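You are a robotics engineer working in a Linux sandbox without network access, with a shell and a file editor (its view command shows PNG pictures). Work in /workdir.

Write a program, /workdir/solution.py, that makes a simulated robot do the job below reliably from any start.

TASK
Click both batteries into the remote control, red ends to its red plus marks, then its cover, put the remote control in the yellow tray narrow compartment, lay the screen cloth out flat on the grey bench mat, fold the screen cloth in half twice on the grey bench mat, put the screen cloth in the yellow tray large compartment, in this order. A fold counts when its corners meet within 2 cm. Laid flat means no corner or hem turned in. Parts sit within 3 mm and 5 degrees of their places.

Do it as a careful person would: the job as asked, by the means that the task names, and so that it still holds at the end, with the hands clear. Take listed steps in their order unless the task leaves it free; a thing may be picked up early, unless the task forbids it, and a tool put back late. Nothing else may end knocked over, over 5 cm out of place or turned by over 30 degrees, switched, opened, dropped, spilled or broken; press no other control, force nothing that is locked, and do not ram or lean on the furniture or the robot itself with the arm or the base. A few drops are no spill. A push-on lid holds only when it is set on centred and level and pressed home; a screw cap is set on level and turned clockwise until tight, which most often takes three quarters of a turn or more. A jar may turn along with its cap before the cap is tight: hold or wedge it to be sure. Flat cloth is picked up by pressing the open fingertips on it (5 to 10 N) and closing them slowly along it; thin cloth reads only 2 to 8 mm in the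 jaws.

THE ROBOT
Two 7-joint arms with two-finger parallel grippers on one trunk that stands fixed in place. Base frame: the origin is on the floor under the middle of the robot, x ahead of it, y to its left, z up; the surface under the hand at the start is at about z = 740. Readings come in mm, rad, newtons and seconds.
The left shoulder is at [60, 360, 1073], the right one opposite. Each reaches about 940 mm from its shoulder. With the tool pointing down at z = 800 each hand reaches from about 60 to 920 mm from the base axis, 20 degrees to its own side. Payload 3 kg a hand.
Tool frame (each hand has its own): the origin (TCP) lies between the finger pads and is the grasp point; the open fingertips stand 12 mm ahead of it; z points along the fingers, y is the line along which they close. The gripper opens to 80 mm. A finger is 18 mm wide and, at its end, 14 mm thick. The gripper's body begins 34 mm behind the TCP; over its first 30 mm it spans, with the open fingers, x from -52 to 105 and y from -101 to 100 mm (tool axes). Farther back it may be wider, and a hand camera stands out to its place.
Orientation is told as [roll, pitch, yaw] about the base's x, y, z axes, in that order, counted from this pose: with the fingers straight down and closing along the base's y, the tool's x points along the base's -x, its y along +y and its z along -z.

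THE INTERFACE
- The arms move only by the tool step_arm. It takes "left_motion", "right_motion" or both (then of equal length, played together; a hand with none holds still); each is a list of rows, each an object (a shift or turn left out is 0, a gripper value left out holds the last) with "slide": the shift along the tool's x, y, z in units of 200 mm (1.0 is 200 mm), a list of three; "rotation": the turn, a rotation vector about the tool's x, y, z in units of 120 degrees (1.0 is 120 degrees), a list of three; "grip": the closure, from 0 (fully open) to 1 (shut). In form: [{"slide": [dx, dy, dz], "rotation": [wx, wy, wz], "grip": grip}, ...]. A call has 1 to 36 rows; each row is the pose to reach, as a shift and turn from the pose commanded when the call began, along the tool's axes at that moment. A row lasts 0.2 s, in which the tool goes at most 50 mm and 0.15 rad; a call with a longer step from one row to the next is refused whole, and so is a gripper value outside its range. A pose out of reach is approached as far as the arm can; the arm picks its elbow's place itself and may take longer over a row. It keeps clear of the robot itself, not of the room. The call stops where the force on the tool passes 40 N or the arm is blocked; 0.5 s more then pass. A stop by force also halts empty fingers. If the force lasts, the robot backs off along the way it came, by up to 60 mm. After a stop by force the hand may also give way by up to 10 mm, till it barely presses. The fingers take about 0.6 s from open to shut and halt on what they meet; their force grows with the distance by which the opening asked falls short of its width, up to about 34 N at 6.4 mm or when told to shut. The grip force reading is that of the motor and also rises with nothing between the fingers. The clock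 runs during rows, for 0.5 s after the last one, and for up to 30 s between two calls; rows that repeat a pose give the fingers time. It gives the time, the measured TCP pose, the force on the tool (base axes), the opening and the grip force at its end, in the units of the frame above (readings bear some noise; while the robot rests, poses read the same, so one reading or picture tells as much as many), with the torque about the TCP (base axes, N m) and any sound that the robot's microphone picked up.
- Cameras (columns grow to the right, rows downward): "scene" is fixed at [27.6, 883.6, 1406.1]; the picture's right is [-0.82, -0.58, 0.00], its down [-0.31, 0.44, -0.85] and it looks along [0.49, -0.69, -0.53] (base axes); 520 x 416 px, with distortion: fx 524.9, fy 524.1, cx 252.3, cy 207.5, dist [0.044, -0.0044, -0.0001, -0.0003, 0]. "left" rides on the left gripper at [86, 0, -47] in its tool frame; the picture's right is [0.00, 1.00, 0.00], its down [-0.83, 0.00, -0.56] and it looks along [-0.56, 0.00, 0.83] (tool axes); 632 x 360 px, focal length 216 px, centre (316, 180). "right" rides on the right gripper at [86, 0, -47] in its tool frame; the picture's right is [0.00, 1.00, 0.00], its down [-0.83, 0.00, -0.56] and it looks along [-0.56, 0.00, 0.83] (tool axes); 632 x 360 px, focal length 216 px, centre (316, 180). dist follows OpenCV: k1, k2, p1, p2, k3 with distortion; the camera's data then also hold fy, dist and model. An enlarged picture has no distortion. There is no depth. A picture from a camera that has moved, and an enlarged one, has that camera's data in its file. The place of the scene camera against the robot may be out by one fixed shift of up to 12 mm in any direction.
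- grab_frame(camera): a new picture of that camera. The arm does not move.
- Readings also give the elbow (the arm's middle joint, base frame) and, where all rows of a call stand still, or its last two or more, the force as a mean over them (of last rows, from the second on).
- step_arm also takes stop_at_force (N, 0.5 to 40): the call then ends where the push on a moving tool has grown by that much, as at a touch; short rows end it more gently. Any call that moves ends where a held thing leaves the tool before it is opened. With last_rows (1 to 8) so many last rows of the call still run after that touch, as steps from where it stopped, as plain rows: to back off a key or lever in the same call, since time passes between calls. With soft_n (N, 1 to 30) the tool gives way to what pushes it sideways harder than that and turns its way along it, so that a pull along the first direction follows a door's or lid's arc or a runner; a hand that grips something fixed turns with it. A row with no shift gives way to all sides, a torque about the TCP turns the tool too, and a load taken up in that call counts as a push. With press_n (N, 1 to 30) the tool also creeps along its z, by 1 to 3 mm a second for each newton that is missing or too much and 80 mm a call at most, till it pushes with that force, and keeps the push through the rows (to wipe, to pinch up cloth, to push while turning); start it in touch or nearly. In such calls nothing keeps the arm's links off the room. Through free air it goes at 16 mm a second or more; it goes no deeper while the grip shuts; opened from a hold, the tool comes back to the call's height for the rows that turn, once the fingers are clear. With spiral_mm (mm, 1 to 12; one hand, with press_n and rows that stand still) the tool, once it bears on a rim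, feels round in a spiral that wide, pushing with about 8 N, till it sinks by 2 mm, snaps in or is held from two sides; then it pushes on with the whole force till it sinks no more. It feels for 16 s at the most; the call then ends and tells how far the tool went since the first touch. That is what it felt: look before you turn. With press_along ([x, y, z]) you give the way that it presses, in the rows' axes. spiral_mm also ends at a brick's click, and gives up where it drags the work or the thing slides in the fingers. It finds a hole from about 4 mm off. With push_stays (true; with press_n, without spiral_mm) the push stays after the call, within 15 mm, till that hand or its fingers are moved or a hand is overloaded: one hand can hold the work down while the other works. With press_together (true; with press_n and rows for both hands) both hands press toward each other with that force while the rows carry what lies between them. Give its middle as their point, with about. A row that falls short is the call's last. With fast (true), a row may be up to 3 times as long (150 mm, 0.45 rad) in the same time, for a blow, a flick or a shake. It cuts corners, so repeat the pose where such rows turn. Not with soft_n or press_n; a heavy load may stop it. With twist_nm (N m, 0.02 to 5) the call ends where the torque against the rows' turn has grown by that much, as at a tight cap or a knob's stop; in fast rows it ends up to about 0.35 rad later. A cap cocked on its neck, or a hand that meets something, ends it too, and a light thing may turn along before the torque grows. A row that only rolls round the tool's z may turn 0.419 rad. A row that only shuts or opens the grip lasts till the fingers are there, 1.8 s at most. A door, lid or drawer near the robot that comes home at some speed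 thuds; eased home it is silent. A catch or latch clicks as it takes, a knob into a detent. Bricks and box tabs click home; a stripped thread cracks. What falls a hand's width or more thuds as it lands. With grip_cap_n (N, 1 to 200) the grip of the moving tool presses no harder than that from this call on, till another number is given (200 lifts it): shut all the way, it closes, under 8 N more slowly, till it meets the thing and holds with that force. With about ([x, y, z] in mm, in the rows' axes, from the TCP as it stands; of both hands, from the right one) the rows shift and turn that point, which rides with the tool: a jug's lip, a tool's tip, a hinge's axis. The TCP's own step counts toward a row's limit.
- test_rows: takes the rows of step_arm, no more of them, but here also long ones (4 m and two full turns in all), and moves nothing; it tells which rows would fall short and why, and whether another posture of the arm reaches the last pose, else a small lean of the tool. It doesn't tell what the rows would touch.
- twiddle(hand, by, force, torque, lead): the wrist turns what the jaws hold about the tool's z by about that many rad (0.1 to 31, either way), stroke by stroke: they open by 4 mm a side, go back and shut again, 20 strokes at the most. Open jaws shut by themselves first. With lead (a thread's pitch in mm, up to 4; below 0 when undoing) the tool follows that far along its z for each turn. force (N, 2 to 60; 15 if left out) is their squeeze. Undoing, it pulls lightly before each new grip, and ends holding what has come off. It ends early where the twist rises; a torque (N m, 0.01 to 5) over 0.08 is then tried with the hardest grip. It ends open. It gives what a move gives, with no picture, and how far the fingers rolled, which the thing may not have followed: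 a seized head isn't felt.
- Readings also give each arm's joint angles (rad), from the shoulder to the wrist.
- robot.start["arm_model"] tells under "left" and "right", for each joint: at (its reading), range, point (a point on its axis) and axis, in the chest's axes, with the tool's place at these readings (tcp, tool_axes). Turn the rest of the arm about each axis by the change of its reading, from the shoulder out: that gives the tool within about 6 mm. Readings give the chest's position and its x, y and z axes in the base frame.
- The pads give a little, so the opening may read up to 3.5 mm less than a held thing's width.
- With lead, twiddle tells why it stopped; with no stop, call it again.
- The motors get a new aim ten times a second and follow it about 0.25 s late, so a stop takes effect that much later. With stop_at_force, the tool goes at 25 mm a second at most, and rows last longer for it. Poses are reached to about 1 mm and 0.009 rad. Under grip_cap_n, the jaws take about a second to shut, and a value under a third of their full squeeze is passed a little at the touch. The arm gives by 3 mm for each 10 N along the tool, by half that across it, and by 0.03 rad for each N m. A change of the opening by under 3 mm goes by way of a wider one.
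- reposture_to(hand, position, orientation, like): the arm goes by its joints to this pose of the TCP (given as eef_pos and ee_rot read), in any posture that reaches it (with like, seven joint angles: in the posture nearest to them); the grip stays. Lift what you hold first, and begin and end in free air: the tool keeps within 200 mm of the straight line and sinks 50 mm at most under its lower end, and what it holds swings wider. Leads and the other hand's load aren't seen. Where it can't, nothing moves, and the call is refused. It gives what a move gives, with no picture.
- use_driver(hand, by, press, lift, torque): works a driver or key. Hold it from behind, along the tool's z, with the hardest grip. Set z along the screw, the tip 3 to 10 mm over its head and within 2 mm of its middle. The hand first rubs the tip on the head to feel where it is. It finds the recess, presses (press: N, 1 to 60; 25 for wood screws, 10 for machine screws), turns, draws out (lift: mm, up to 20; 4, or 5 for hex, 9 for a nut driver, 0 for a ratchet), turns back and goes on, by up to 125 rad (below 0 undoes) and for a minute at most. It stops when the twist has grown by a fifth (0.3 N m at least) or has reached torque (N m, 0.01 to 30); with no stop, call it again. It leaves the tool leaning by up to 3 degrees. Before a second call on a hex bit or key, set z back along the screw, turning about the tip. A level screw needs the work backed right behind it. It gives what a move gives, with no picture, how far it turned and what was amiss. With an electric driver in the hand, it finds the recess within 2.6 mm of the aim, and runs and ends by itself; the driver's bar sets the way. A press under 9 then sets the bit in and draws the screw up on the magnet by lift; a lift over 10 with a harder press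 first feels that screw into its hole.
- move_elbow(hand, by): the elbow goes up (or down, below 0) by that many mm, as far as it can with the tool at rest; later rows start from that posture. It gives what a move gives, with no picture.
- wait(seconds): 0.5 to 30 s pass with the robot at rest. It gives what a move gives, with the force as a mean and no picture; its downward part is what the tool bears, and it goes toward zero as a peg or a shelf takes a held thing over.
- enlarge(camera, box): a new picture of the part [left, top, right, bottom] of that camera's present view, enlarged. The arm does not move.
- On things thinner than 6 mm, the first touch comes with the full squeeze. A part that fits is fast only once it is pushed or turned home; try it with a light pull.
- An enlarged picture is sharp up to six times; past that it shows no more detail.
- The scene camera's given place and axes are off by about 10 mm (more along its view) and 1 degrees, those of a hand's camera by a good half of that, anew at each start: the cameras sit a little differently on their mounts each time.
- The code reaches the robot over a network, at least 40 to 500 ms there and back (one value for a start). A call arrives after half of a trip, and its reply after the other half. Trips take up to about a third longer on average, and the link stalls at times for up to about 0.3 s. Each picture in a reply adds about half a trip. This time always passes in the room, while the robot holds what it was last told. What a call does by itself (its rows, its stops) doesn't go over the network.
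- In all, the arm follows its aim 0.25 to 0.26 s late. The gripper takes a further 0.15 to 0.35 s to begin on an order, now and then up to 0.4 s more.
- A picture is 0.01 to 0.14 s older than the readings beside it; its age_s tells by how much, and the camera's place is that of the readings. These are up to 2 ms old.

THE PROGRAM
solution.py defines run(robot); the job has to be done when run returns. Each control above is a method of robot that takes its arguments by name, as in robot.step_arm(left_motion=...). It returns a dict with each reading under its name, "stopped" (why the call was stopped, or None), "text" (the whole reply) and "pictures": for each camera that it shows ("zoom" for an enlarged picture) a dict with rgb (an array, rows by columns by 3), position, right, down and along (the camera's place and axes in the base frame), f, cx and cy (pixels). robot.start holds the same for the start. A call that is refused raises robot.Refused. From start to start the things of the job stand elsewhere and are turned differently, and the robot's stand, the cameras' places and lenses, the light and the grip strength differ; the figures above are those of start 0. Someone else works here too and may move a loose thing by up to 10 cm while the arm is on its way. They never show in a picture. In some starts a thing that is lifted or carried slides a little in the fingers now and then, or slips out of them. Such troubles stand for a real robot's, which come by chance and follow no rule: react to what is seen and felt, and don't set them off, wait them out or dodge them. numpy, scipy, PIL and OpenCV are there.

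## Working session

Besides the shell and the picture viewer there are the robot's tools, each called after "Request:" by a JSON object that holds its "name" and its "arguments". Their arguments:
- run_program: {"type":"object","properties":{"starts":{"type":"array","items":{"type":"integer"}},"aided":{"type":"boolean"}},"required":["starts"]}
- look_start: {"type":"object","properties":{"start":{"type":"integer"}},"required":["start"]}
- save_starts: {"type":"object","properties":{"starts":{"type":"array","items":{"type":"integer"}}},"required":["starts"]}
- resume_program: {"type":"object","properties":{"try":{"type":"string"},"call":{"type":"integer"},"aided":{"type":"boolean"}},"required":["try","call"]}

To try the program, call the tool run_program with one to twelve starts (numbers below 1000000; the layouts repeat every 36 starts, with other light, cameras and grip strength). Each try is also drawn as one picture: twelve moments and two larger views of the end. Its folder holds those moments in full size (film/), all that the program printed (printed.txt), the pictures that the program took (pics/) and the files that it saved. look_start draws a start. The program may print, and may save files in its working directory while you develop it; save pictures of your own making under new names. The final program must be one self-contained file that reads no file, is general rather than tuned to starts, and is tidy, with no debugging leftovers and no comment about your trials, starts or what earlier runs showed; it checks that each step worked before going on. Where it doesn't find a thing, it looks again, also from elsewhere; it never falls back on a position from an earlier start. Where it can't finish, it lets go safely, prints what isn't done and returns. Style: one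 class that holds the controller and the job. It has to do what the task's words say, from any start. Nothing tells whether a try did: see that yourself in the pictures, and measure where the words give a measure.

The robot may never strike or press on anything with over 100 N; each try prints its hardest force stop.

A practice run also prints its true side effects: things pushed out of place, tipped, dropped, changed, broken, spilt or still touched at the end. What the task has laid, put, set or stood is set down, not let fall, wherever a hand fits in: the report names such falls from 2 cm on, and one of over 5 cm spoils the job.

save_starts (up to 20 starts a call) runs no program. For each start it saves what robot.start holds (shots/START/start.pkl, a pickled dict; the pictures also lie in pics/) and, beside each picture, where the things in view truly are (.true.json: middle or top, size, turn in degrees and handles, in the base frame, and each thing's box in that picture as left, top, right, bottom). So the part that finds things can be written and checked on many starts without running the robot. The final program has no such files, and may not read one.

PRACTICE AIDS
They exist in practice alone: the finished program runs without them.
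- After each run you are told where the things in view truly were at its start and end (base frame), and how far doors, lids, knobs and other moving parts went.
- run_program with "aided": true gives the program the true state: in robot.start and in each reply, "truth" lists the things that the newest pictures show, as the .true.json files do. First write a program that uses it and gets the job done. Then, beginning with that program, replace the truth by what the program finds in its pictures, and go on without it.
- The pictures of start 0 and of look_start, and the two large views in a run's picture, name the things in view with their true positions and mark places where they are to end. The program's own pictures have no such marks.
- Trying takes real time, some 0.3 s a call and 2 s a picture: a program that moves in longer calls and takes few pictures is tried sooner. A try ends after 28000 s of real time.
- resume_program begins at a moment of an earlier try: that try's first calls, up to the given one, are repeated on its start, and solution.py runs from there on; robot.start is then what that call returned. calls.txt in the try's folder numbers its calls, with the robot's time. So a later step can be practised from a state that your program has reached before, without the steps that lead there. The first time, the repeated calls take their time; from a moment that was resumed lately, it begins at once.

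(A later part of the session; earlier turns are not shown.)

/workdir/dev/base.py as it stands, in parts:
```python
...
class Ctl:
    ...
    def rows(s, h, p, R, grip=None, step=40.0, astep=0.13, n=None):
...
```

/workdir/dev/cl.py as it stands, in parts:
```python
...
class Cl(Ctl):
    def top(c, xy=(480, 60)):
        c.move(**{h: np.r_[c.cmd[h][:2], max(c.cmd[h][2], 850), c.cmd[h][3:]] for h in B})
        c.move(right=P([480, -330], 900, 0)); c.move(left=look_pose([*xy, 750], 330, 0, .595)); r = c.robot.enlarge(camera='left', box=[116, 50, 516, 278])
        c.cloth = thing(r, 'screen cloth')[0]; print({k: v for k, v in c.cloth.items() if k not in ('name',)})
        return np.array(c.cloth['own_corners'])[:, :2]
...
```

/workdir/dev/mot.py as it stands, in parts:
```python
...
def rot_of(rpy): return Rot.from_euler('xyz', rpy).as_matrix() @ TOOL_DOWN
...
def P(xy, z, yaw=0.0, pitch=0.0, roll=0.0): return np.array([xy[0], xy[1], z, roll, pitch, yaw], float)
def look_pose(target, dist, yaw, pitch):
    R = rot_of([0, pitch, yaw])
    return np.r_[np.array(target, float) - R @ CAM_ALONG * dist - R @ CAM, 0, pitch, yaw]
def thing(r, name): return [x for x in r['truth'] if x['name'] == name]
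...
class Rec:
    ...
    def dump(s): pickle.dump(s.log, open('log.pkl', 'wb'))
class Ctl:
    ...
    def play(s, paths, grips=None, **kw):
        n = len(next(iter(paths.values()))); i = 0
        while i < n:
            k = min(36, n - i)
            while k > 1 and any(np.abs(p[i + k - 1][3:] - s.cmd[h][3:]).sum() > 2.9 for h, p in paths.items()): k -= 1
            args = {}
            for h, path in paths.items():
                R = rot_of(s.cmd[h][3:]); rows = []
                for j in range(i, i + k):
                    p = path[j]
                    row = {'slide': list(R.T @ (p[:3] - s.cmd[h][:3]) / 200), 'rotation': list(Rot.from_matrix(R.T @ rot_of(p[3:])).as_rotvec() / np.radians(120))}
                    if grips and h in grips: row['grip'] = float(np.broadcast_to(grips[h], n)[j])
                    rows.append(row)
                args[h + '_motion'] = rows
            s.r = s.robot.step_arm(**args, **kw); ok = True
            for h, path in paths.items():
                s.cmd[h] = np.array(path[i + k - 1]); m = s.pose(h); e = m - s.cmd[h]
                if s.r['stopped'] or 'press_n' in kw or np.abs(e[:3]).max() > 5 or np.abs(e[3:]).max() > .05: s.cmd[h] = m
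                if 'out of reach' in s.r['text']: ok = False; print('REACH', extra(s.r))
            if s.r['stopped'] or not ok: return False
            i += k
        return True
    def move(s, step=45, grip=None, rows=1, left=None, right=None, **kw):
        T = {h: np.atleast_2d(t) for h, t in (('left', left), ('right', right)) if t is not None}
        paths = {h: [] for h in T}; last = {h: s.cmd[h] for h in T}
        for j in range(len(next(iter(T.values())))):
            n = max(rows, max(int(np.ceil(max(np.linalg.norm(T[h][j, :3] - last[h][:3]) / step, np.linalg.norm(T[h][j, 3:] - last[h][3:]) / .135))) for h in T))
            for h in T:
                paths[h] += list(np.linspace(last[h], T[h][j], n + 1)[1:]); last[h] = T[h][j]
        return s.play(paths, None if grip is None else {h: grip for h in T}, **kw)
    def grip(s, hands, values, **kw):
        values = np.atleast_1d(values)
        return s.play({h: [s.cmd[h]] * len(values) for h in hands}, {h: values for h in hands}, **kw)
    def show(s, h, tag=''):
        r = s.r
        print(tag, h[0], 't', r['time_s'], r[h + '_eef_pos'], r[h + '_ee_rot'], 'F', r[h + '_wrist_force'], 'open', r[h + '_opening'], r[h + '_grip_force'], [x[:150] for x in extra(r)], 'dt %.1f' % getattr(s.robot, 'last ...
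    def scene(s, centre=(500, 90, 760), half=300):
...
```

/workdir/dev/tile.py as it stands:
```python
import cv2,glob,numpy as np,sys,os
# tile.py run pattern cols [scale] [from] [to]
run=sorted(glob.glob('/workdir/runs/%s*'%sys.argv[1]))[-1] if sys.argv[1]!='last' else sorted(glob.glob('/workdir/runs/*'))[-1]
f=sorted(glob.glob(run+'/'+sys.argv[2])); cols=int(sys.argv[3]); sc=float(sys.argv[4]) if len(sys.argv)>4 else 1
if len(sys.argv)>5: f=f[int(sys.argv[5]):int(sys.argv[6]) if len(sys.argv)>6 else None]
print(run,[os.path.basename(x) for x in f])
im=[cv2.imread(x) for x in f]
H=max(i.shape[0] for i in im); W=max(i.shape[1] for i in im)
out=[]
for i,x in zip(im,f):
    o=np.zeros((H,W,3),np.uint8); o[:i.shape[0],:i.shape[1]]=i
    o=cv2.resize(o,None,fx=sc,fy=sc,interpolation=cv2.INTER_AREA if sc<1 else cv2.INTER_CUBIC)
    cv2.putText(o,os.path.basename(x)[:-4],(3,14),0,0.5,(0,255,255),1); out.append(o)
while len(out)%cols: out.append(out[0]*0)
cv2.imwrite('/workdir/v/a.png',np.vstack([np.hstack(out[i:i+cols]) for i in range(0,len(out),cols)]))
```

View /workdir/v/a.png

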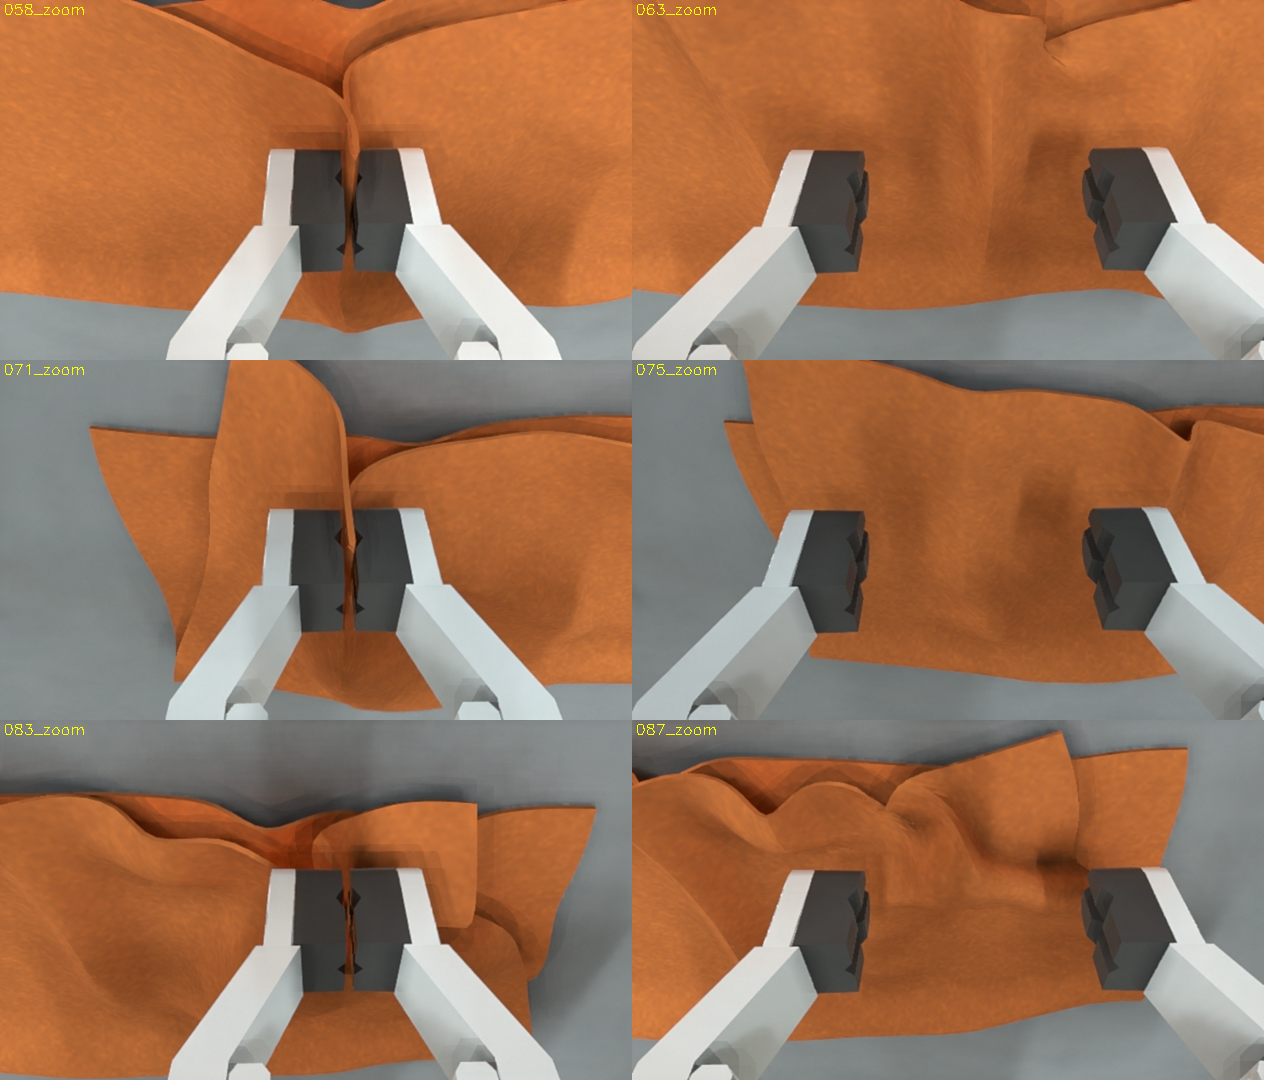

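```bash
cd /workdir
cat > dev/e7.py <<'EOF'
def run(robot):
    robot = Rec(robot); c = Cl(robot); h = 'right'
    c.move(left=P([450, 420], 950, 0))
    c.move(right=look_pose([435, 61, 742], 150, 0, .3)); c.robot.enlarge(camera=h, box=[156, 90, 476, 270])
    pit = -.26; W = 44; g0 = 1 - W / 80; n = 5; F = 6
    down = lambda: list(rot_of(c.cmd[h][3:]).T @ -Z)
    xy = [437, 61]
    c.move(right=P(xy, 800, 0, pit), grip=g0); c.move(right=P(xy, 758, 0, pit), rows=3)
    c.move(right=c.cmd[h], rows=3, press_n=F, press_along=down()); c.show(h, 'touch'); c.robot.enlarge(camera=h, box=[156, 180, 476, 360])
    c.grip([h], list(np.linspace(g0, 1, n + 1)[1:]) + [1, 1], press_n=F, press_along=down()); c.show(h, f'W{W} F{F} n{n}'); c.robot.enlarge(camera=h, box=[156, 180, 476, 360])
    p = c.cmd[h].copy()
    c.move(right=p + [0, 0, 35, 0, 0, 0], rows=2); c.robot.enlarge(camera=h, box=[156, 180, 476, 360]); c.scene()
    robot.dump()
EOF
cat dev/mot.py dev/cl.py dev/e7.py > solution.py
```

```text
(no output)
```

Request:
{"name": "resume_program", "arguments": {"try": "016_start35", "call": 37, "aided": true}}

```text
start 35: the program ran to its end; ended at 78 s after 13 calls; force stops 0; side effects: none; picture: runs/018_start35/film.png
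truly, at the start (base frame, mm): remote control middle [456.0, -308.0, 761.0], turned -165.0 degrees; battery middle [381.0, -260.0, 755.0], turned -165.0 degrees; battery middle [372.0, -225.0, 755.0], turned 15.0 degrees; battery cover middle [483.0, -216.0, 757.0], turned -171.0 degrees; yellow tray narrow compartment top [591.0, 453.0, 744.0], turned -87.0 degrees; screen cloth middle [539.0, 72.0, 753.0], its own corners [[446.0, -55.0, 741.0], [652.0, -11.0, 741.0], [627.0, 186.0, 744.0], [413.0, 145.0, 742.0]], 43% lying open; grey bench mat top [480.0, 111.0, 740.0], turned 0.0 degrees; yellow tray large compartment top [438.0, 446.0, 744.0], turned -87.0 degrees; remote board middle [445.0, -267.0, 745.0], turned 105.0 degrees; red loom middle [570.0, -436.0, 743.0]; red plug middle [547.0, -518.0, 745.0], turned -85.0 degrees; yellow loom middle [670.0, -436.0, 743.0]; red plug middle [593.0, -518.0, 745.0], turned -95.0 degrees; yellow plug middle [647.0, -518.0, 745.0], turned -76.0 degrees; yellow plug middle [693.0, -518.0, 745.0], turned -109.0 degrees
truly, at the end (base frame, mm): remote control middle [456.0, -308.0, 761.0], turned -165.0 degrees; battery middle [381.0, -260.0, 755.0], turned -165.0 degrees; battery middle [372.0, -225.0, 755.0], turned 15.0 degrees; battery cover middle [483.0, -216.0, 757.0], turned -171.0 degrees; yellow tray narrow compartment top [591.0, 453.0, 744.0], turned -87.0 degrees; screen cloth middle [501.0, 68.0, 744.0], its own corners [[411.0, -78.0, 742.0], [424.0, -81.0, 741.0], [419.0, 204.0, 741.0], [419.0, 202.0, 744.0]], 50% lying open; grey bench mat top [480.0, 111.0, 740.0], turned 0.0 degrees; yellow tray large compartment top [438.0, 446.0, 744.0], turned -87.0 degrees; yellow tray middle [482.0, 448.0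, 752.0], turned -87.0 degrees; pilot bulb middle [550.0, 610.0, 765.0], turned -90.0 degrees; control knob middle [595.0, 610.0, 756.0], turned -40.0 degrees; remote board middle [445.0, -267.0, 745.0], turned 105.0 degrees; fuse cap middle [647.0, 620.0, 761.0], turned -90.0 degrees; control knob middle [597.0, 655.0, 756.0], turned -125.0 degrees; cartridge fuse middle [550.0, 700.0, 764.0], turned -90.0 degrees; screening can middle [700.0, 607.0, 778.0], turned -90.0 degrees
touch r t 67.9 [435.5, 63.4, 755.6] [0.002, -0.26, 0.005] F [-0.5, -2.1, 7.0] open 44.3 0.0 [] dt 4.3
W44 F6 n5 r t 75.9 [435.9, 63.8, 755.7] [0.004, -0.255, 0.005] F [-1.4, -0.1, 6.8] open 0.0 15.6 [] dt 27.8
  cloth {'centre': [501.0, 68.0, 744.0], 'top_z': 764.0, 'own_corners': [[411.0, -78.0, 742.0], [424.0, -81.0, 741.0], [419.0, 204.0, 741.0], [419.0, 202.0, 744.0]], 'lies_open': 0.5}
```

```bash
cd /workdir; python3 dev/tile.py last 'pics/*zoom.png' 2 0.8 -5
```

```text
/workdir/runs/018_start35 ['054_zoom.png', '059_zoom.png', '062_zoom.png', '064_zoom.png', '066_zoom.png']
```

View /workdir/v/a.png

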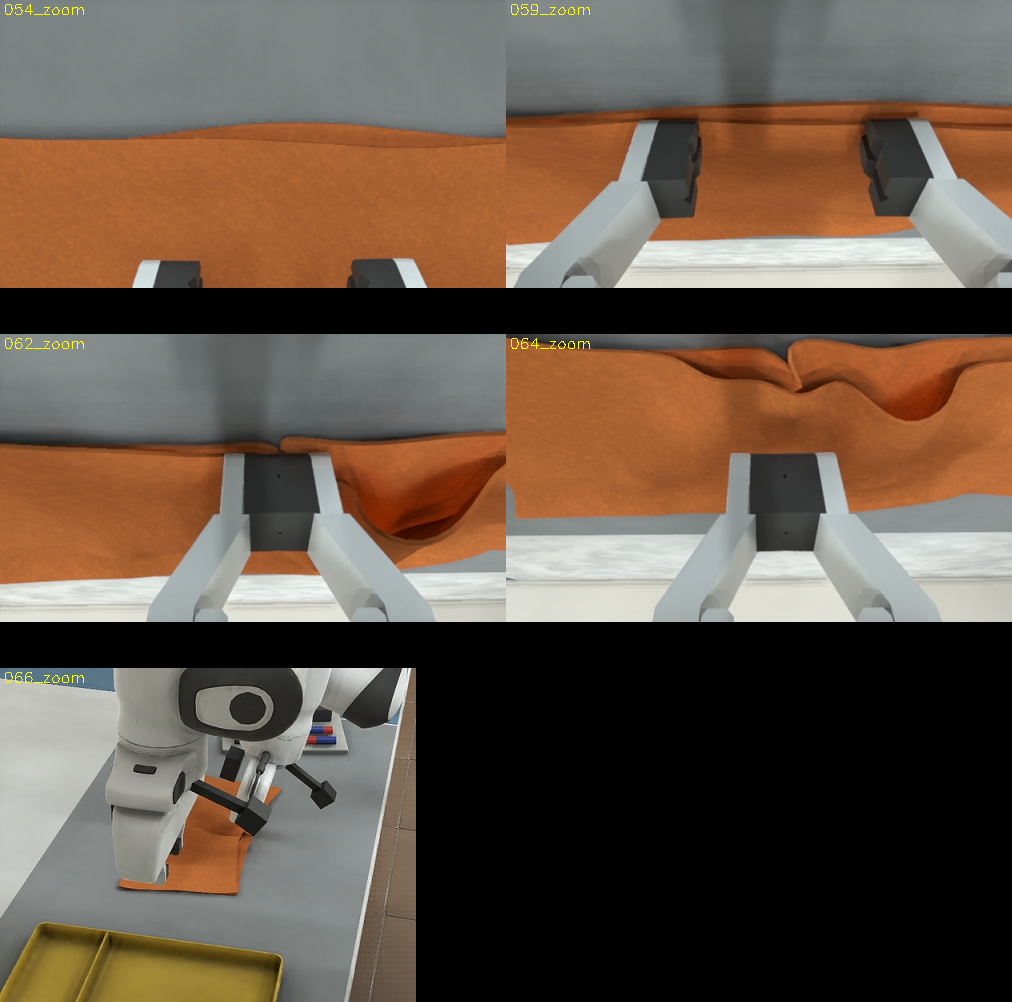

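```bash
cd /workdir
cat > dev/e8.py <<'EOF'
def run(robot):
    robot = Rec(robot); c = Cl(robot); h = 'left'
    c.move(left=P([500, 200], 900, -np.pi / 2)); c.move(left=P([576, 61], 850, -np.pi))
    c.move(right=P([420, -100], 850, 0)); c.move(right=P([400, 61], 820, 0, -.3))
    def see():
        r = c.robot.enlarge(camera='right', box=[106, 90, 526, 330]); print({k: v for k, v in thing(r, 'screen cloth')[0].items() if k in ('own_corners', 'top_z')}); c.scene(centre=(500, 60, 770), half=220)
    W = 70; g0 = 1 - W / 80; n = 7; F = 6
    xy = [574, 61]
    c.move(left=P(xy, 800, -np.pi), grip=g0); c.move(left=P(xy, 758, -np.pi), rows=3)
    c.move(left=c.cmd[h], rows=3, press_n=F); c.show(h, 'touch')
    c.grip([h], list(np.linspace(g0, 1, n + 1)[1:]) + [1, 1], press_n=F); c.show(h, f'W{W} F{F} n{n}'); see()
    p = c.cmd[h].copy()
    c.move(left=p + [0, 0, 30, 0, 0, 0], rows=2); see()
    c.move(left=p + [0, 0, 60, 0, 0, 0], rows=2); see()
    c.move(left=p + [0, 0, 100, 0, 0, 0], rows=2); see()
    robot.dump()
EOF
cat dev/mot.py dev/cl.py dev/e8.py > solution.py
```

```text
(no output)
```

Request:
{"name": "resume_program", "arguments": {"try": "016_start35", "call": 37, "aided": true}}

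```text
start 35: the program ran to its end; ended at 81 s after 20 calls; force stops 0; side effects: screen cloth is still touched; picture: runs/019_start35/film.png
truly, at the start (base frame, mm): remote control middle [456.0, -308.0, 761.0], turned -165.0 degrees; battery middle [381.0, -260.0, 755.0], turned -165.0 degrees; battery middle [372.0, -225.0, 755.0], turned 15.0 degrees; battery cover middle [483.0, -216.0, 757.0], turned -171.0 degrees; yellow tray narrow compartment top [591.0, 453.0, 744.0], turned -87.0 degrees; screen cloth middle [539.0, 72.0, 753.0], its own corners [[446.0, -55.0, 741.0], [652.0, -11.0, 741.0], [627.0, 186.0, 744.0], [413.0, 145.0, 742.0]], 43% lying open; grey bench mat top [480.0, 111.0, 740.0], turned 0.0 degrees; yellow tray large compartment top [438.0, 446.0, 744.0], turned -87.0 degrees; remote board middle [445.0, -267.0, 745.0], turned 105.0 degrees; red loom middle [570.0, -436.0, 743.0]; red plug middle [547.0, -518.0, 745.0], turned -85.0 degrees; yellow loom middle [670.0, -436.0, 743.0]; red plug middle [593.0, -518.0, 745.0], turned -95.0 degrees; yellow plug middle [647.0, -518.0, 745.0], turned -76.0 degrees; yellow plug middle [693.0, -518.0, 745.0], turned -109.0 degrees
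truly, at the end (base frame, mm): remote control middle [456.0, -308.0, 761.0], turned -165.0 degrees; battery middle [372.0, -225.0, 755.0], turned 15.0 degrees; battery cover middle [483.0, -216.0, 757.0], turned -171.0 degrees; yellow tray narrow compartment top [591.0, 453.0, 744.0], turned -87.0 degrees; screen cloth middle [536.0, 63.0, 778.0], its own corners [[488.0, -63.0, 743.0], [489.0, -56.0, 741.0], [485.0, 177.0, 741.0], [481.0, 170.0, 744.0]], 31% lying open; grey bench mat top [480.0, 111.0, 740.0], turned 0.0 degrees; yellow tray large compartment top [438.0, 446.0, 744.0], turned -87.0 degrees; remote board middle [445.0, -267.0, 745.0], turned 105.0 degrees; yellow tray middle [482.0, 448.0, 752.0], turned -87.0 degrees
touch l t 72.5 [573.6, 61.4, 754.3] [0.002, 0.0, -3.141] F [-3.7, 1.5, 10.4] open 70.3 0.3 [] dt 5.3
W70 F6 n7 l t 76.5 [573.8, 60.4, 754.9] [0.005, -0.004, 3.142] F [-1.4, -2.4, 6.7] open 4.7 12.2 [] dt 19.7
{'top_z': 762.0, 'own_corners': [[449.0, -97.0, 743.0], [452.0, -90.0, 741.0], [454.0, 217.0, 741.0], [451.0, 208.0, 744.0]]}
  cloth {'centre': [518.0, 64.0, 744.0], 'top_z': 762.0, 'own_corners': [[449.0, -98.0, 743.0], [452.0, -90.0, 741.0], [454.0, 217.0, 741.0], [451.0, 208.0, 744.0]], 'lies_open': 0.46}
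{'top_z': 785.0, 'own_corners': [[453.0, -93.0, 743.0], [456.0, -86.0, 741.0], [457.0, 213.0, 741.0], [454.0, 205.0, 744.0]]}
  cloth {'centre': [521.0, 66.0, 749.0], 'top_z': 785.0, 'own_corners': [[453.0, -93.0, 743.0], [456.0, -86.0, 741.0], [457.0, 213.0, 741.0], [454.0, 205.0, 744.0]], 'lies_open': 0.46}
{'top_z': 814.0, 'own_corners': [[465.0, -83.0, 743.0], [467.0, -76.0, 741.0], [469.0, 204.0, 741.0], [465.0, 196.0, 744.0]]}
  cloth {'centre': [528.0, 66.0, 759.0], 'top_z': 814.0, 'own_corners': [[465.0, -83.0, 743.0], [467.0, -76.0, 741.0], [469.0, 204.0, 741.0], [465.0, 196.0, 744.0]], 'lies_open': 0.41}
{'top_z': 854.0, 'own_corners': [[488.0, -63.0, 743.0], [489.0, -56.0, 741.0], [485.0, 177.0, 741.0], [481.0, 170.0, 744.0]]}
  cloth {'centre': [536.0, 63.0, 778.0], 'top_z': 854.0, 'own_corners': [[488.0, -63.0, 743.0], [489.0, -56.0, 741.0], [485.0, 177.0, 741.0], [481.0, 170.0, 744.0]], 'lies_open': 0.31}
```

```bash
cd /workdir; python3 dev/tile.py last 'pics/*zoom.png' 4 0.7 -8
```

```text
/workdir/runs/019_start35 ['062_zoom.png', '064_zoom.png', '066_zoom.png', '067_zoom.png', '069_zoom.png', '070_zoom.png', '072_zoom.png', '073_zoom.png']
```

View /workdir/v/a.png

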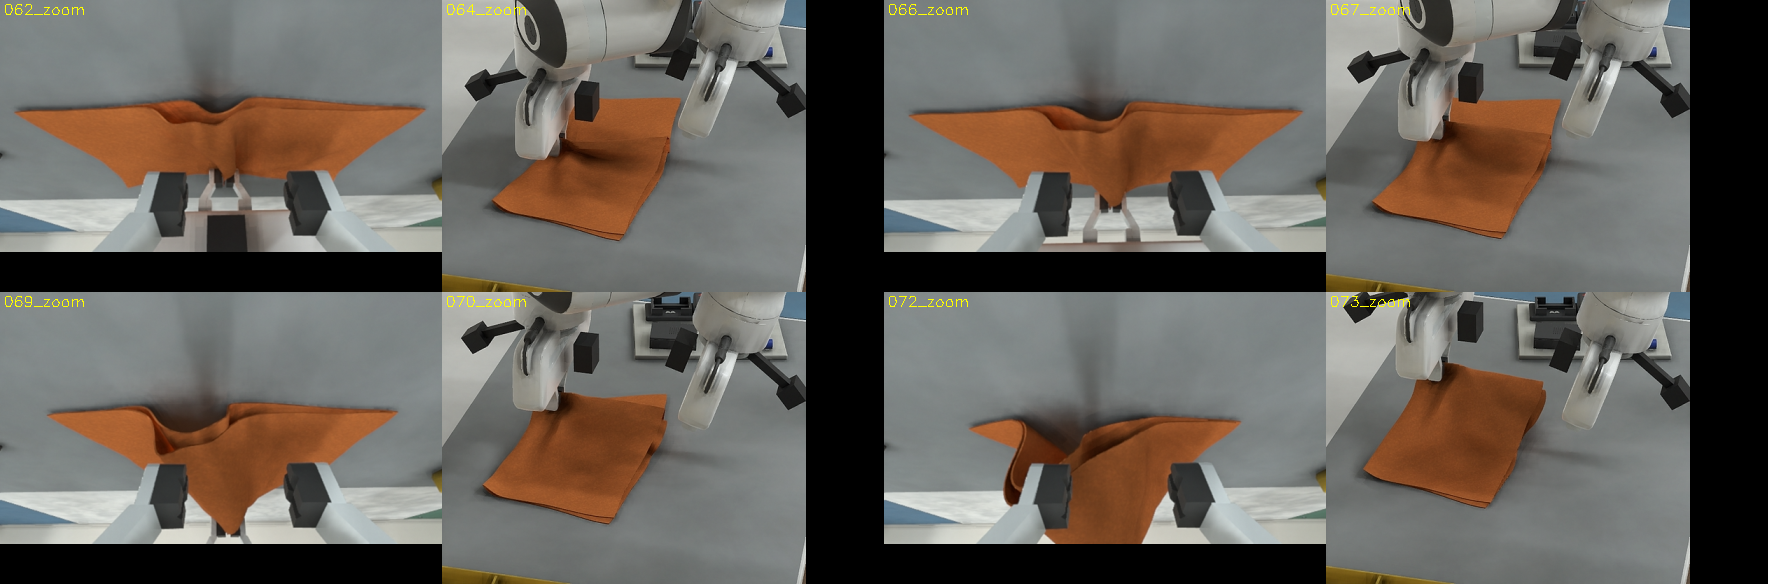

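```bash
cd /workdir
cat > dev/e9.py <<'EOF'
def run(robot):
    robot = Rec(robot); c = Cl(robot)
    c.move(left=P([500, 200], 900, -np.pi / 2)); c.move(left=P([576, 61], 850, -np.pi))
    c.move(right=P([420, -100], 850, 0))
    W = 50; g0 = 1 - W / 80; n = 5; F = 6; pit = -.08
    def at(y, z): return dict(left=P([574, y], z, -np.pi, pit), right=P([450, y], z, 0, pit))
    c.move(**at(61, 800), grip=g0); c.move(**at(61, 758), rows=3)
    c.move(**{h: c.cmd[h] for h in B}, rows=3, press_n=F)
    c.grip(B, list(np.linspace(g0, 1, n + 1)[1:]) + [1, 1], press_n=F)
    for h in B: c.show(h, 'pinch')
    def see(z):
        c.robot.enlarge(camera='right', box=[56, 40, 576, 340]); c.scene(centre=(500, 60, z), half=220)
    c.move(**at(61, 840), step=30); see(790)
    c.move(**at(40, 930), step=30); see(850)
    c.move(**at(40, 900), step=30); c.move(**at(100, 865), step=20); c.move(**at(215, 764), step=20); c.scene()
    c.grip(B, [.5, .5]); c.move(**at(215, 850))
    c.move(left=P([560, 300], 900, -np.pi / 2))
    c.top((500, 140))
    robot.dump()
EOF
cat dev/mot.py dev/cl.py dev/e9.py > solution.py
```

```text
(no output)
```

Request:
{"name": "resume_program", "arguments": {"try": "016_start35", "call": 37, "aided": true}}

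```text
start 35: the program ran to its end; ended at 104 s after 25 calls; force stops 0; side effects: none; picture: runs/020_start35/film.png
truly, at the start (base frame, mm): remote control middle [456.0, -308.0, 761.0], turned -165.0 degrees; battery middle [381.0, -260.0, 755.0], turned -165.0 degrees; battery middle [372.0, -225.0, 755.0], turned 15.0 degrees; battery cover middle [483.0, -216.0, 757.0], turned -171.0 degrees; yellow tray narrow compartment top [591.0, 453.0, 744.0], turned -87.0 degrees; screen cloth middle [539.0, 72.0, 753.0], its own corners [[446.0, -55.0, 741.0], [652.0, -11.0, 741.0], [627.0, 186.0, 744.0], [413.0, 145.0, 742.0]], 43% lying open; grey bench mat top [480.0, 111.0, 740.0], turned 0.0 degrees; yellow tray large compartment top [438.0, 446.0, 744.0], turned -87.0 degrees; remote board middle [445.0, -267.0, 745.0], turned 105.0 degrees; red loom middle [570.0, -436.0, 743.0]; red plug middle [547.0, -518.0, 745.0], turned -85.0 degrees; yellow loom middle [670.0, -436.0, 743.0]; red plug middle [593.0, -518.0, 745.0], turned -95.0 degrees; yellow plug middle [647.0, -518.0, 745.0], turned -76.0 degrees; yellow plug middle [693.0, -518.0, 745.0], turned -109.0 degrees
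truly, at the end (base frame, mm): remote control middle [456.0, -308.0, 761.0], turned -165.0 degrees; battery middle [381.0, -260.0, 755.0], turned -165.0 degrees; battery middle [372.0, -225.0, 755.0], turned 15.0 degrees; battery cover middle [483.0, -216.0, 757.0], turned -171.0 degrees; yellow tray narrow compartment top [591.0, 453.0, 744.0], turned -87.0 degrees; screen cloth middle [509.0, 66.0, 742.0], its own corners [[430.0, -98.0, 743.0], [437.0, -94.0, 741.0], [437.0, 222.0, 741.0], [430.0, 214.0, 744.0]], 52% lying open; grey bench mat top [480.0, 111.0, 740.0], turned 0.0 degrees; yellow tray large compartment top [438.0, 446.0, 744.0], turned -87.0 degrees; remote board middle [445.0, -267.0, 745.0], turned 105.0 degrees; red loom middle [570.0, -436.0, 743.0]; red plug middle [547.0, -518.0, 745.0], turned -85.0 degrees; red plug middle [593.0, -518.0, 745.0], turned -95.0 degrees; yellow loom middle [670.0, -436.0, 743.0]; yellow plug middle [647.0, -518.0, 745.0], turned -76.0 degrees; yellow plug middle [693.0, -518.0, 745.0], turned -109.0 degrees; yellow tray middle [482.0, 448.0, 752.0], turned -87.0 degrees
  cloth {'centre': [509.0, 66.0, 742.0], 'top_z': 757.0, 'own_corners': [[430.0, -98.0, 743.0], [437.0, -94.0, 741.0], [437.0, 222.0, 741.0], [430.0, 214.0, 744.0]], 'lies_open': 0.52}
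REACH ['left hand out of reach, approached as far as the arm can: row 1 (row 1: the arm would meet the other arm; short by 12.0 mm and 0.0 rad)', 'right hand out of reach, approached as far as the arm can: row 1 (row 1: the arm would meet the other arm; short by 18.0 mm and 0.0 rad)', 'stops so far: 1', 'stopped in row 1 (left hand): the arm was blocked (arm near the other arm); the commanded pose is now the measured one']
REACH ['left hand out of reach, approached as far as the arm can: row 1 (row 1: the arm would meet the other arm; short by 12.0 mm and 0.0 rad)', 'right hand out of reach, approached as far as the arm can: row 1 (row 1: the arm would meet the other arm; short by 18.0 mm and 0.0 rad)', 'stops so far: 1', 'stopped in row 1 (left hand): the arm was blocked (arm near the other arm); the commanded pose is now the measured one']
REACH ['right hand out of reach, approached as far as the arm can: row 1 (row 1: the arm would meet the other arm; short by 14.0 mm and 0.0 rad)', 'stops so far: 1']
REACH ['right hand out of reach, approached as far as the arm can: row 1 (row 1: the arm would meet the other arm; short by 14.0 mm and 0.0 rad)', 'stops so far: 1']
REACH ['right hand out of reach, approached as far as the arm can: row 1 (row 1: the arm would meet the other arm; short by 14.0 mm and 0.0 rad)', 'stops so far: 1']
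REACH ['right hand out of reach, approached as far as the arm can: row 1 (row 1: the arm would meet the other arm; short by 14.0 mm and 0.0 rad)', 'stops so far: 1']
  cloth {'centre': [509.0, 66.0, 742.0], 'top_z': 757.0, 'own_corners': [[430.0, -98.0, 743.0], [437.0, -94.0, 741.0], [437.0, 222.0, 741.0], [430.0, 214.0, 744.0]], 'lies_open': 0.52}
REACH ['right hand out of reach, approached as far as the arm can: row 1 (row 1: the arm would meet the other arm; short by 3.0 mm and 0.0 rad)', 'stops so far: 1']
REACH ['right hand out of reach, approached as far as the arm can: row 1 (row 1: the arm would meet the other arm; short by 3.0 mm and 0.0 rad)', 'stops so far: 1']
{'centre': [509.0, 66.0, 742.0], 'corners': [[587.0, 224.0, 757.0], [437.0, 222.0, 741.0], [430.0, -98.0, 743.0], [589.0, -83.0, 755.0]], 'top_z': 757.0, 'own_corners': [[430.0, -98.0, 743.0], [437.0, -94.0, 741.0], [437.0, 222.0, 741.0], [430.0, 214.0, 744.0]], 'lies_open': 0.52}
```

```bash
cd /workdir; python3 dev/tile.py last 'pics/*zoom.png' 3 0.9 -6
```

```text
/workdir/runs/020_start35 ['062_zoom.png', '064_zoom.png', '066_zoom.png', '067_zoom.png', '071_zoom.png', '080_zoom.png']
```

View /workdir/v/a.png

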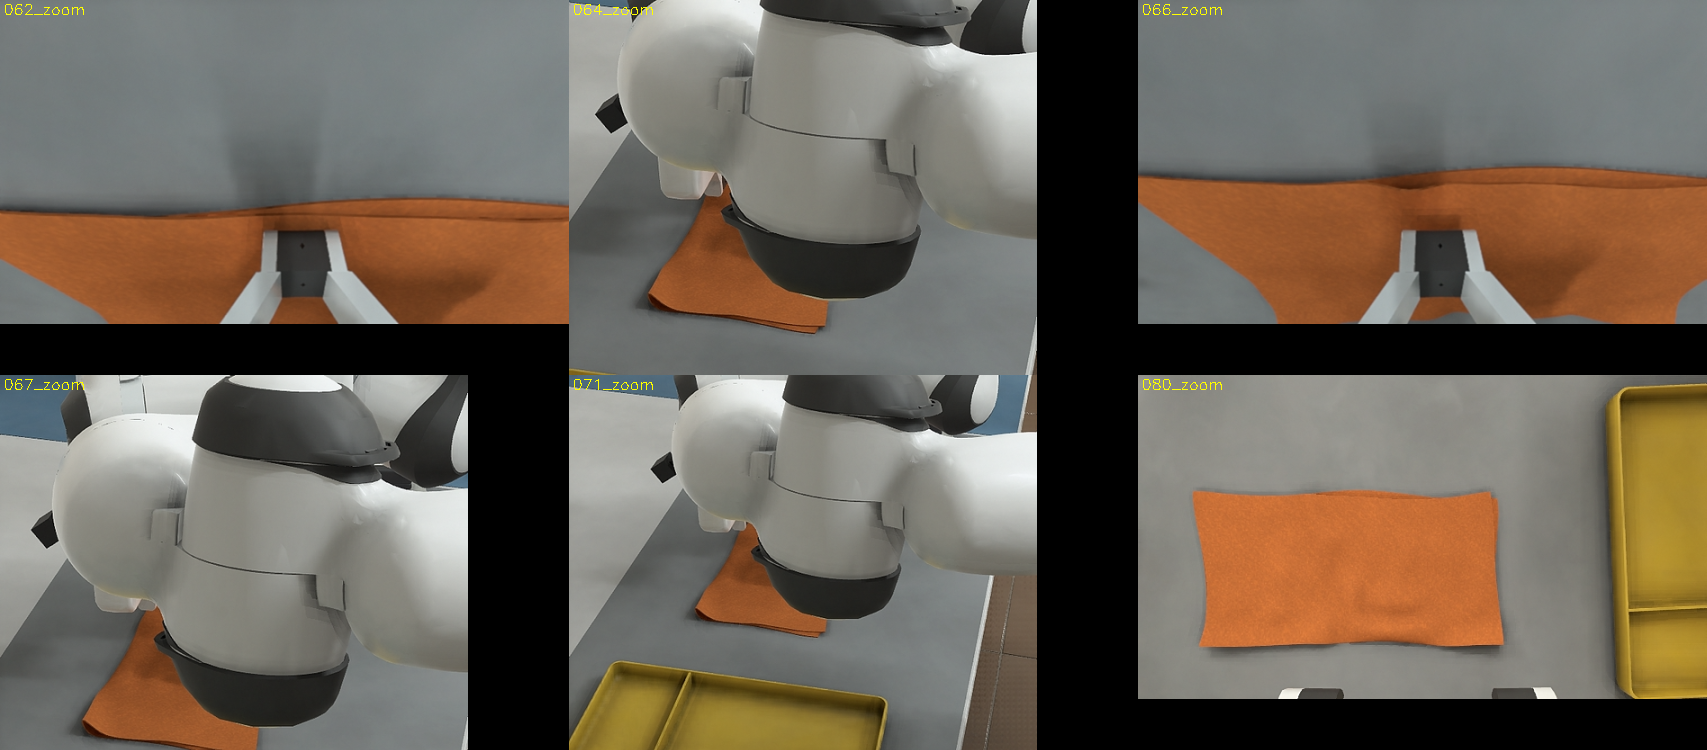

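```bash
cd /workdir
cat > dev/e10.py <<'EOF'
def rows_to(c, h, poses):
    R = rot_of(c.cmd[h][3:])
    return [{'slide': list(R.T @ (p[:3] - c.cmd[h][:3]) / 200), 'rotation': list(Rot.from_matrix(R.T @ rot_of(p[3:])).as_rotvec() / np.radians(120))} for p in poses]
def run(robot):
    robot = Rec(robot); c = Cl(robot)
    def trial(tag, L, R):
        c.move(left=L(260, 0), right=R(260, 0))
        for lean in (0, .1, .2, .3, .4):
            seps = [200, 180, 160, 150, 140, 130, 120, 110, 100]
            r = robot.test_rows(left_motion=rows_to(c, 'left', [L(s, lean) for s in seps]), right_motion=rows_to(c, 'right', [R(s, lean) for s in seps]))
            print(tag, lean, r['text'][:330].replace('\n', ' | '))
    trial('side', lambda s, a: P([500, 60 + s / 2], 850, -np.pi / 2, -a), lambda s, a: P([500, 60 - s / 2], 850, np.pi / 2, -a))
    c.move(left=P([500, 300], 900, -np.pi), right=P([500, -200], 900, 0))
    c.move(left=P([630, 300], 900, -np.pi), right=P([370, -200], 900, 0))
    trial('foreaft', lambda s, a: P([500 + s / 2, 60], 850, -np.pi, -a), lambda s, a: P([500 - s / 2, 60], 850, 0, -a))
    print(c.r['left_elbow'], c.r['right_elbow'])
    print(robot.start['arm_model'])
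EOF
cat dev/mot.py dev/cl.py dev/e10.py > solution.py
```

```text
(no output)
```

Request:
{"name": "run_program", "arguments": {"starts": [35], "aided": true}}

```text
start 35: the program ran to its end; ended at 11 s after 14 calls; force stops 0; side effects: none; picture: runs/021_start35/film.png
truly, at the start (base frame, mm): remote control middle [456.0, -308.0, 761.0], turned -165.0 degrees; battery middle [381.0, -260.0, 755.0], turned -165.0 degrees; battery middle [372.0, -225.0, 755.0], turned 15.0 degrees; battery cover middle [483.0, -216.0, 757.0], turned -171.0 degrees; yellow tray narrow compartment top [591.0, 453.0, 744.0], turned -87.0 degrees; screen cloth middle [539.0, 72.0, 753.0], its own corners [[446.0, -55.0, 741.0], [652.0, -11.0, 741.0], [627.0, 186.0, 744.0], [413.0, 145.0, 742.0]], 43% lying open; grey bench mat top [480.0, 111.0, 740.0], turned 0.0 degrees; yellow tray large compartment top [438.0, 446.0, 744.0], turned -87.0 degrees; remote board middle [445.0, -267.0, 745.0], turned 105.0 degrees; red loom middle [570.0, -436.0, 743.0]; red plug middle [547.0, -518.0, 745.0], turned -85.0 degrees; yellow loom middle [670.0, -436.0, 743.0]; red plug middle [593.0, -518.0, 745.0], turned -95.0 degrees; yellow plug middle [647.0, -518.0, 745.0], turned -76.0 degrees; yellow plug middle [693.0, -518.0, 745.0], turned -109.0 degrees
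truly, at the end (base frame, mm): remote control middle [456.0, -308.0, 761.0], turned -165.0 degrees; battery middle [381.0, -260.0, 755.0], turned -165.0 degrees; battery middle [372.0, -225.0, 755.0], turned 15.0 degrees; battery cover middle [483.0, -216.0, 757.0], turned -171.0 degrees; yellow tray narrow compartment top [591.0, 453.0, 744.0], turned -87.0 degrees; screen cloth middle [539.0, 72.0, 753.0], its own corners [[446.0, -55.0, 741.0], [652.0, -11.0, 741.0], [627.0, 186.0, 744.0], [413.0, 145.0, 742.0]], 43% lying open; grey bench mat top [480.0, 111.0, 740.0], turned 0.0 degrees; yellow tray large compartment top [438.0, 446.0, 744.0], turned -87.0 degrees; remote board middle [445.0, -267.0, 745.0], turned 105.0 degrees; yellow tray middle [482.0, 448.0, 752.0], turned -87.0 degrees
side 0 every row is in reach
side 0.1 every row is in reach
side 0.2 every row is in reach
side 0.3 every row is in reach
side 0.4 every row is in reach
foreaft 0 every row is in reach
foreaft 0.1 every row is in reach
foreaft 0.2 every row is in reach
foreaft 0.3 every row is in reach
foreaft 0.4 every row is in reach
[284.9, 270.3, 1293.7] [187.7, -238.8, 1347.4]
{'left': {'at': [0.28658, -0.00314, 0.08011, 2.03785, 0.00017, 1.10689, 0.36652], 'range': [[-2.86234, 2.86234], [-1.72788, 1.72788], [-2.86234, 2.86234], [0.10472, 3.03687], [-2.86234, 2.86234], [-0.57596, 3.12414], [-3.64774, 2.07694]], 'point': [[60.0, 360.0, 0.0], [60.0, 360.0, 0.0], [59.0, 360.3, 316.0], [136.1, 330.7, 316.3], [491.1, 194.3, 218.2], [491.1, 194.3, 218.2], [573.2, 162.8, 111.2]], 'axis': [[0.0, 0.0, -1.0], [0.2827, 0.9592, 0.0], [0.003, -0.0009, -1.0], [0.3586, 0.9335, 0.0003], [-0.8348, 0.3206, 0.4475], [0.3585, 0.9335, 0.0], [0.0001, -0.0001, 1.0]], 'slides': [False, False, False, False, False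, False, False], 'tcp': [573.2, 162.8, 11.2], 'tool_axes': [[-1.0, 0.0001, 0.0001], [0.0001, 1.0, 0.0001], [-0.0001, 0.0001, -1.0]]}, 'right': {'at': [0.02443, -0.25656, 0.02339, 2.4925, 0.0075, 0.90565, 0.04241], 'range': [[-2.86234, 2.86234], [-1.72788, 1.72788], [-2.86234, 2.86234], [0.10472, 3.03687], [-2.86234, 2.86234], [-0.57596, 3.12414], [-3.64774, 2.07694]], 'point': [[60.0, -360.0, 0.0], [60.0, -360.0, 0.0], [-20.1, -362.0, 305.7], [59.6, -358.1, 326.6], [412.3, -342.5, 154.5], [412.3, -342.5, 154.5], [500.2, -338.8, 47.5]], 'axis': [[0.0, 0.0, 1.0], [-0.0243, 0.9997, 0.0], [-0.2536, -0.0062, 0.9673], [-0.0469, 0.9989, -0.0059], [0.7861, 0.0333, -0.6173], [-0.0423, 0.9991, 0.0], [0.0, 0.0, -1.0]], 'slides': [False, False, False, False, False, False, False], 'tcp': [500.2, -338.8, -52.5], 'tool_axes': [[-1.0, 0.0, 0.0001], [0.0, 1.0, 0.0], [0.0, 0.0, -1.0]]}}
```

```bash
cd /workdir; cat > dev/e10.py <<'EOF'
def run(robot):
    robot = Rec(robot); c = Cl(robot)
    def trial(tag, L, R):
        for lean in (0, .12, .25, .38):
            c.move(left=L(260, lean), right=R(260, lean))
            for s in (180, 160, 140, 125, 110, 95):
                ok = c.move(left=L(s, lean), right=R(s, lean))
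                if not ok: break
            print(tag, lean, s, ok, np.round(np.subtract(c.r['left_eef_pos'], c.r['right_eef_pos'])), c.r['left_elbow'], c.r['right_elbow'])
    trial('side', lambda s, a: P([500, 60 + s / 2], 850, -np.pi / 2, -a), lambda s, a: P([500, 60 - s / 2], 850, np.pi / 2, -a))
    c.move(left=P([500, 300], 900, -np.pi), right=P([500, -200], 900, 0))
    c.move(left=P([630, 300], 900, -np.pi), right=P([370, -200], 900, 0))
    trial('foreaft', lambda s, a: P([500 + s / 2, 60], 850, -np.pi, -a), lambda s, a: P([500 - s / 2, 60], 850, 0, -a))
EOF
sed -i "s/print('REACH', extra(s.r))/print('REACH', extra(s.r)[0][:12], extra(s.r)[0][60:])/" dev/mot.py
cat dev/mot.py dev/cl.py dev/e10.py > solution.py
```

```text
(no output)
```

Request:
{"name": "run_program", "arguments": {"starts": [35], "aided": true}}

```text
start 35: the program ran to its end; ended at 54 s after 51 calls; force stops 0; side effects: none; picture: runs/022_start35/film.png
truly, at the start (base frame, mm): remote control middle [456.0, -308.0, 761.0], turned -165.0 degrees; battery middle [381.0, -260.0, 755.0], turned -165.0 degrees; battery middle [372.0, -225.0, 755.0], turned 15.0 degrees; battery cover middle [483.0, -216.0, 757.0], turned -171.0 degrees; yellow tray narrow compartment top [591.0, 453.0, 744.0], turned -87.0 degrees; screen cloth middle [539.0, 72.0, 753.0], its own corners [[446.0, -55.0, 741.0], [652.0, -11.0, 741.0], [627.0, 186.0, 744.0], [413.0, 145.0, 742.0]], 43% lying open; grey bench mat top [480.0, 111.0, 740.0], turned 0.0 degrees; yellow tray large compartment top [438.0, 446.0, 744.0], turned -87.0 degrees; remote board middle [445.0, -267.0, 745.0], turned 105.0 degrees; red loom middle [570.0, -436.0, 743.0]; red plug middle [547.0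, -518.0, 745.0], turned -85.0 degrees; yellow loom middle [670.0, -436.0, 743.0]; red plug middle [593.0, -518.0, 745.0], turned -95.0 degrees; yellow plug middle [647.0, -518.0, 745.0], turned -76.0 degrees; yellow plug middle [693.0, -518.0, 745.0], turned -109.0 degrees
truly, at the end (base frame, mm): remote control middle [456.0, -308.0, 761.0], turned -165.0 degrees; battery cover middle [483.0, -216.0, 757.0], turned -171.0 degrees; yellow tray narrow compartment top [591.0, 453.0, 744.0], turned -87.0 degrees; screen cloth middle [539.0, 72.0, 753.0], its own corners [[446.0, -55.0, 741.0], [652.0, -11.0, 741.0], [627.0, 186.0, 744.0], [413.0, 145.0, 742.0]], 43% lying open; grey bench mat top [480.0, 111.0, 740.0], turned 0.0 degrees; yellow tray large compartment top [438.0, 446.0, 744.0], turned -87.0 degrees; remote board middle [445.0, -267.0, 745.0], turned 105.0 degrees; yellow tray middle [482.0, 448.0, 752.0], turned -87.0 degrees
side 0 95 True [  0. 103.  -1.] [231.0, 334.7, 1349.2] [238.3, -256.6, 1329.6]
side 0.12 95 True [-0. 96.  0.] [232.3, 343.8, 1351.9] [241.3, -263.5, 1331.7]
side 0.25 95 True [ 0. 94.  1.] [237.6, 362.9, 1345.8] [250.8, -279.6, 1329.7]
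side 0.38 95 True [ 2. 96. -1.] [252.6, 389.8, 1337.1] [259.7, -299.4, 1327.6]
REACH right hand o ow 1 (row 1: the arm would meet the other arm; short by 20.0 mm and 0.0 rad)
REACH right hand o ow 1 (row 1: the arm would meet the other arm; short by 20.0 mm and 0.0 rad)
foreaft 0 180 False [198.  -0.   0.] [333.4, 413.5, 1241.1] [183.5, -229.4, 1345.4]
foreaft 0.12 125 False [140.   0.  -1.] [353.9, 459.4, 1167.1] [188.7, -224.0, 1338.2]
foreaft 0.25 95 True [94. -1.  1.] [357.7, 457.5, 1166.4] [189.1, -213.7, 1332.2]
foreaft 0.38 95 True [94.  0. -1.] [365.7, 448.9, 1152.1] [179.9, -204.6, 1334.7]
```

```bash
cd /workdir
cat >> dev/cl.py <<'EOF'
    def pinch2(c, at, yaw, W=44, force=6, z=757, n=5):
        g0 = 1 - W / 80
        c.move(**{h: P(at[h], 800, yaw[h]) for h in at}, grip=g0)
        c.move(**{h: P(at[h], z, yaw[h]) for h in at}, rows=3)
        c.move(**{h: c.cmd[h] for h in at}, rows=3, press_n=force)
        c.grip(list(at), list(np.linspace(g0, 1, n + 1)[1:]) + [1, 1], press_n=force)
        for h in at: c.show(h, 'pinch')
    def hang(c, hands, d, start, L=160, see=None):
        base = {h: c.cmd[h].copy() for h in hands}; d = np.array(d, float)
        f = lambda s, z: {h: np.r_[base[h][:2] + d * s, z, base[h][3:]] for h in hands}
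        c.move(**f(0, 840), step=30)
        if see: see(790)
        c.move(**f(start, 770 + L), step=30)
        if see: see(850)
        c.move(**f(start, 740 + L), step=30); c.move(**f(start + 60, 705 + L), step=20); c.move(**f(start + L + 15, 762), step=20)
        if see: see(760)
        c.grip(hands, [.5, .5]); c.move(**f(start + L + 15, 850))
EOF
cat > dev/e11.py <<'EOF'
def run(robot):
    robot = Rec(robot); c = Cl(robot)
    c.move(**{k: np.r_[c.cmd[k][:2], 850, c.cmd[k][3:]] for k in B})
    c.move(left=P([615, 250], 850, 0), right=P([353, -150], 850, 0))
    c.pinch2(dict(left=[615, 63], right=[353, 58]), dict(left=0, right=0))
    c.hang(B, [0, 1], -100)
    c.move(left=P([615, 300], 850, 0), right=P([353, -150], 850, 0))
    K = c.top()
    hem = K[:, 1].mean(); x = K[:, 0].mean()
    c.move(left=P([x, hem + 250], 850, -np.pi / 2), right=P([x, hem - 50], 850, np.pi / 2))
    c.pinch2(dict(left=[x, hem + 142], right=[x, hem + 20]), dict(left=-np.pi / 2, right=np.pi / 2), W=50)
    def see(z):
        c.robot.enlarge(camera='right', box=[56, 40, 576, 340]); c.scene(centre=(500, 60, z), half=220)
    c.hang(B, [1, 0], -85, see=see)
    c.move(left=P([x, hem + 250], 850, -np.pi / 2), right=P([x, hem - 50], 850, np.pi / 2))
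    c.top()
    robot.dump()
EOF
cat dev/mot.py dev/cl.py dev/e11.py > solution.py
```

```text
(no output)
```

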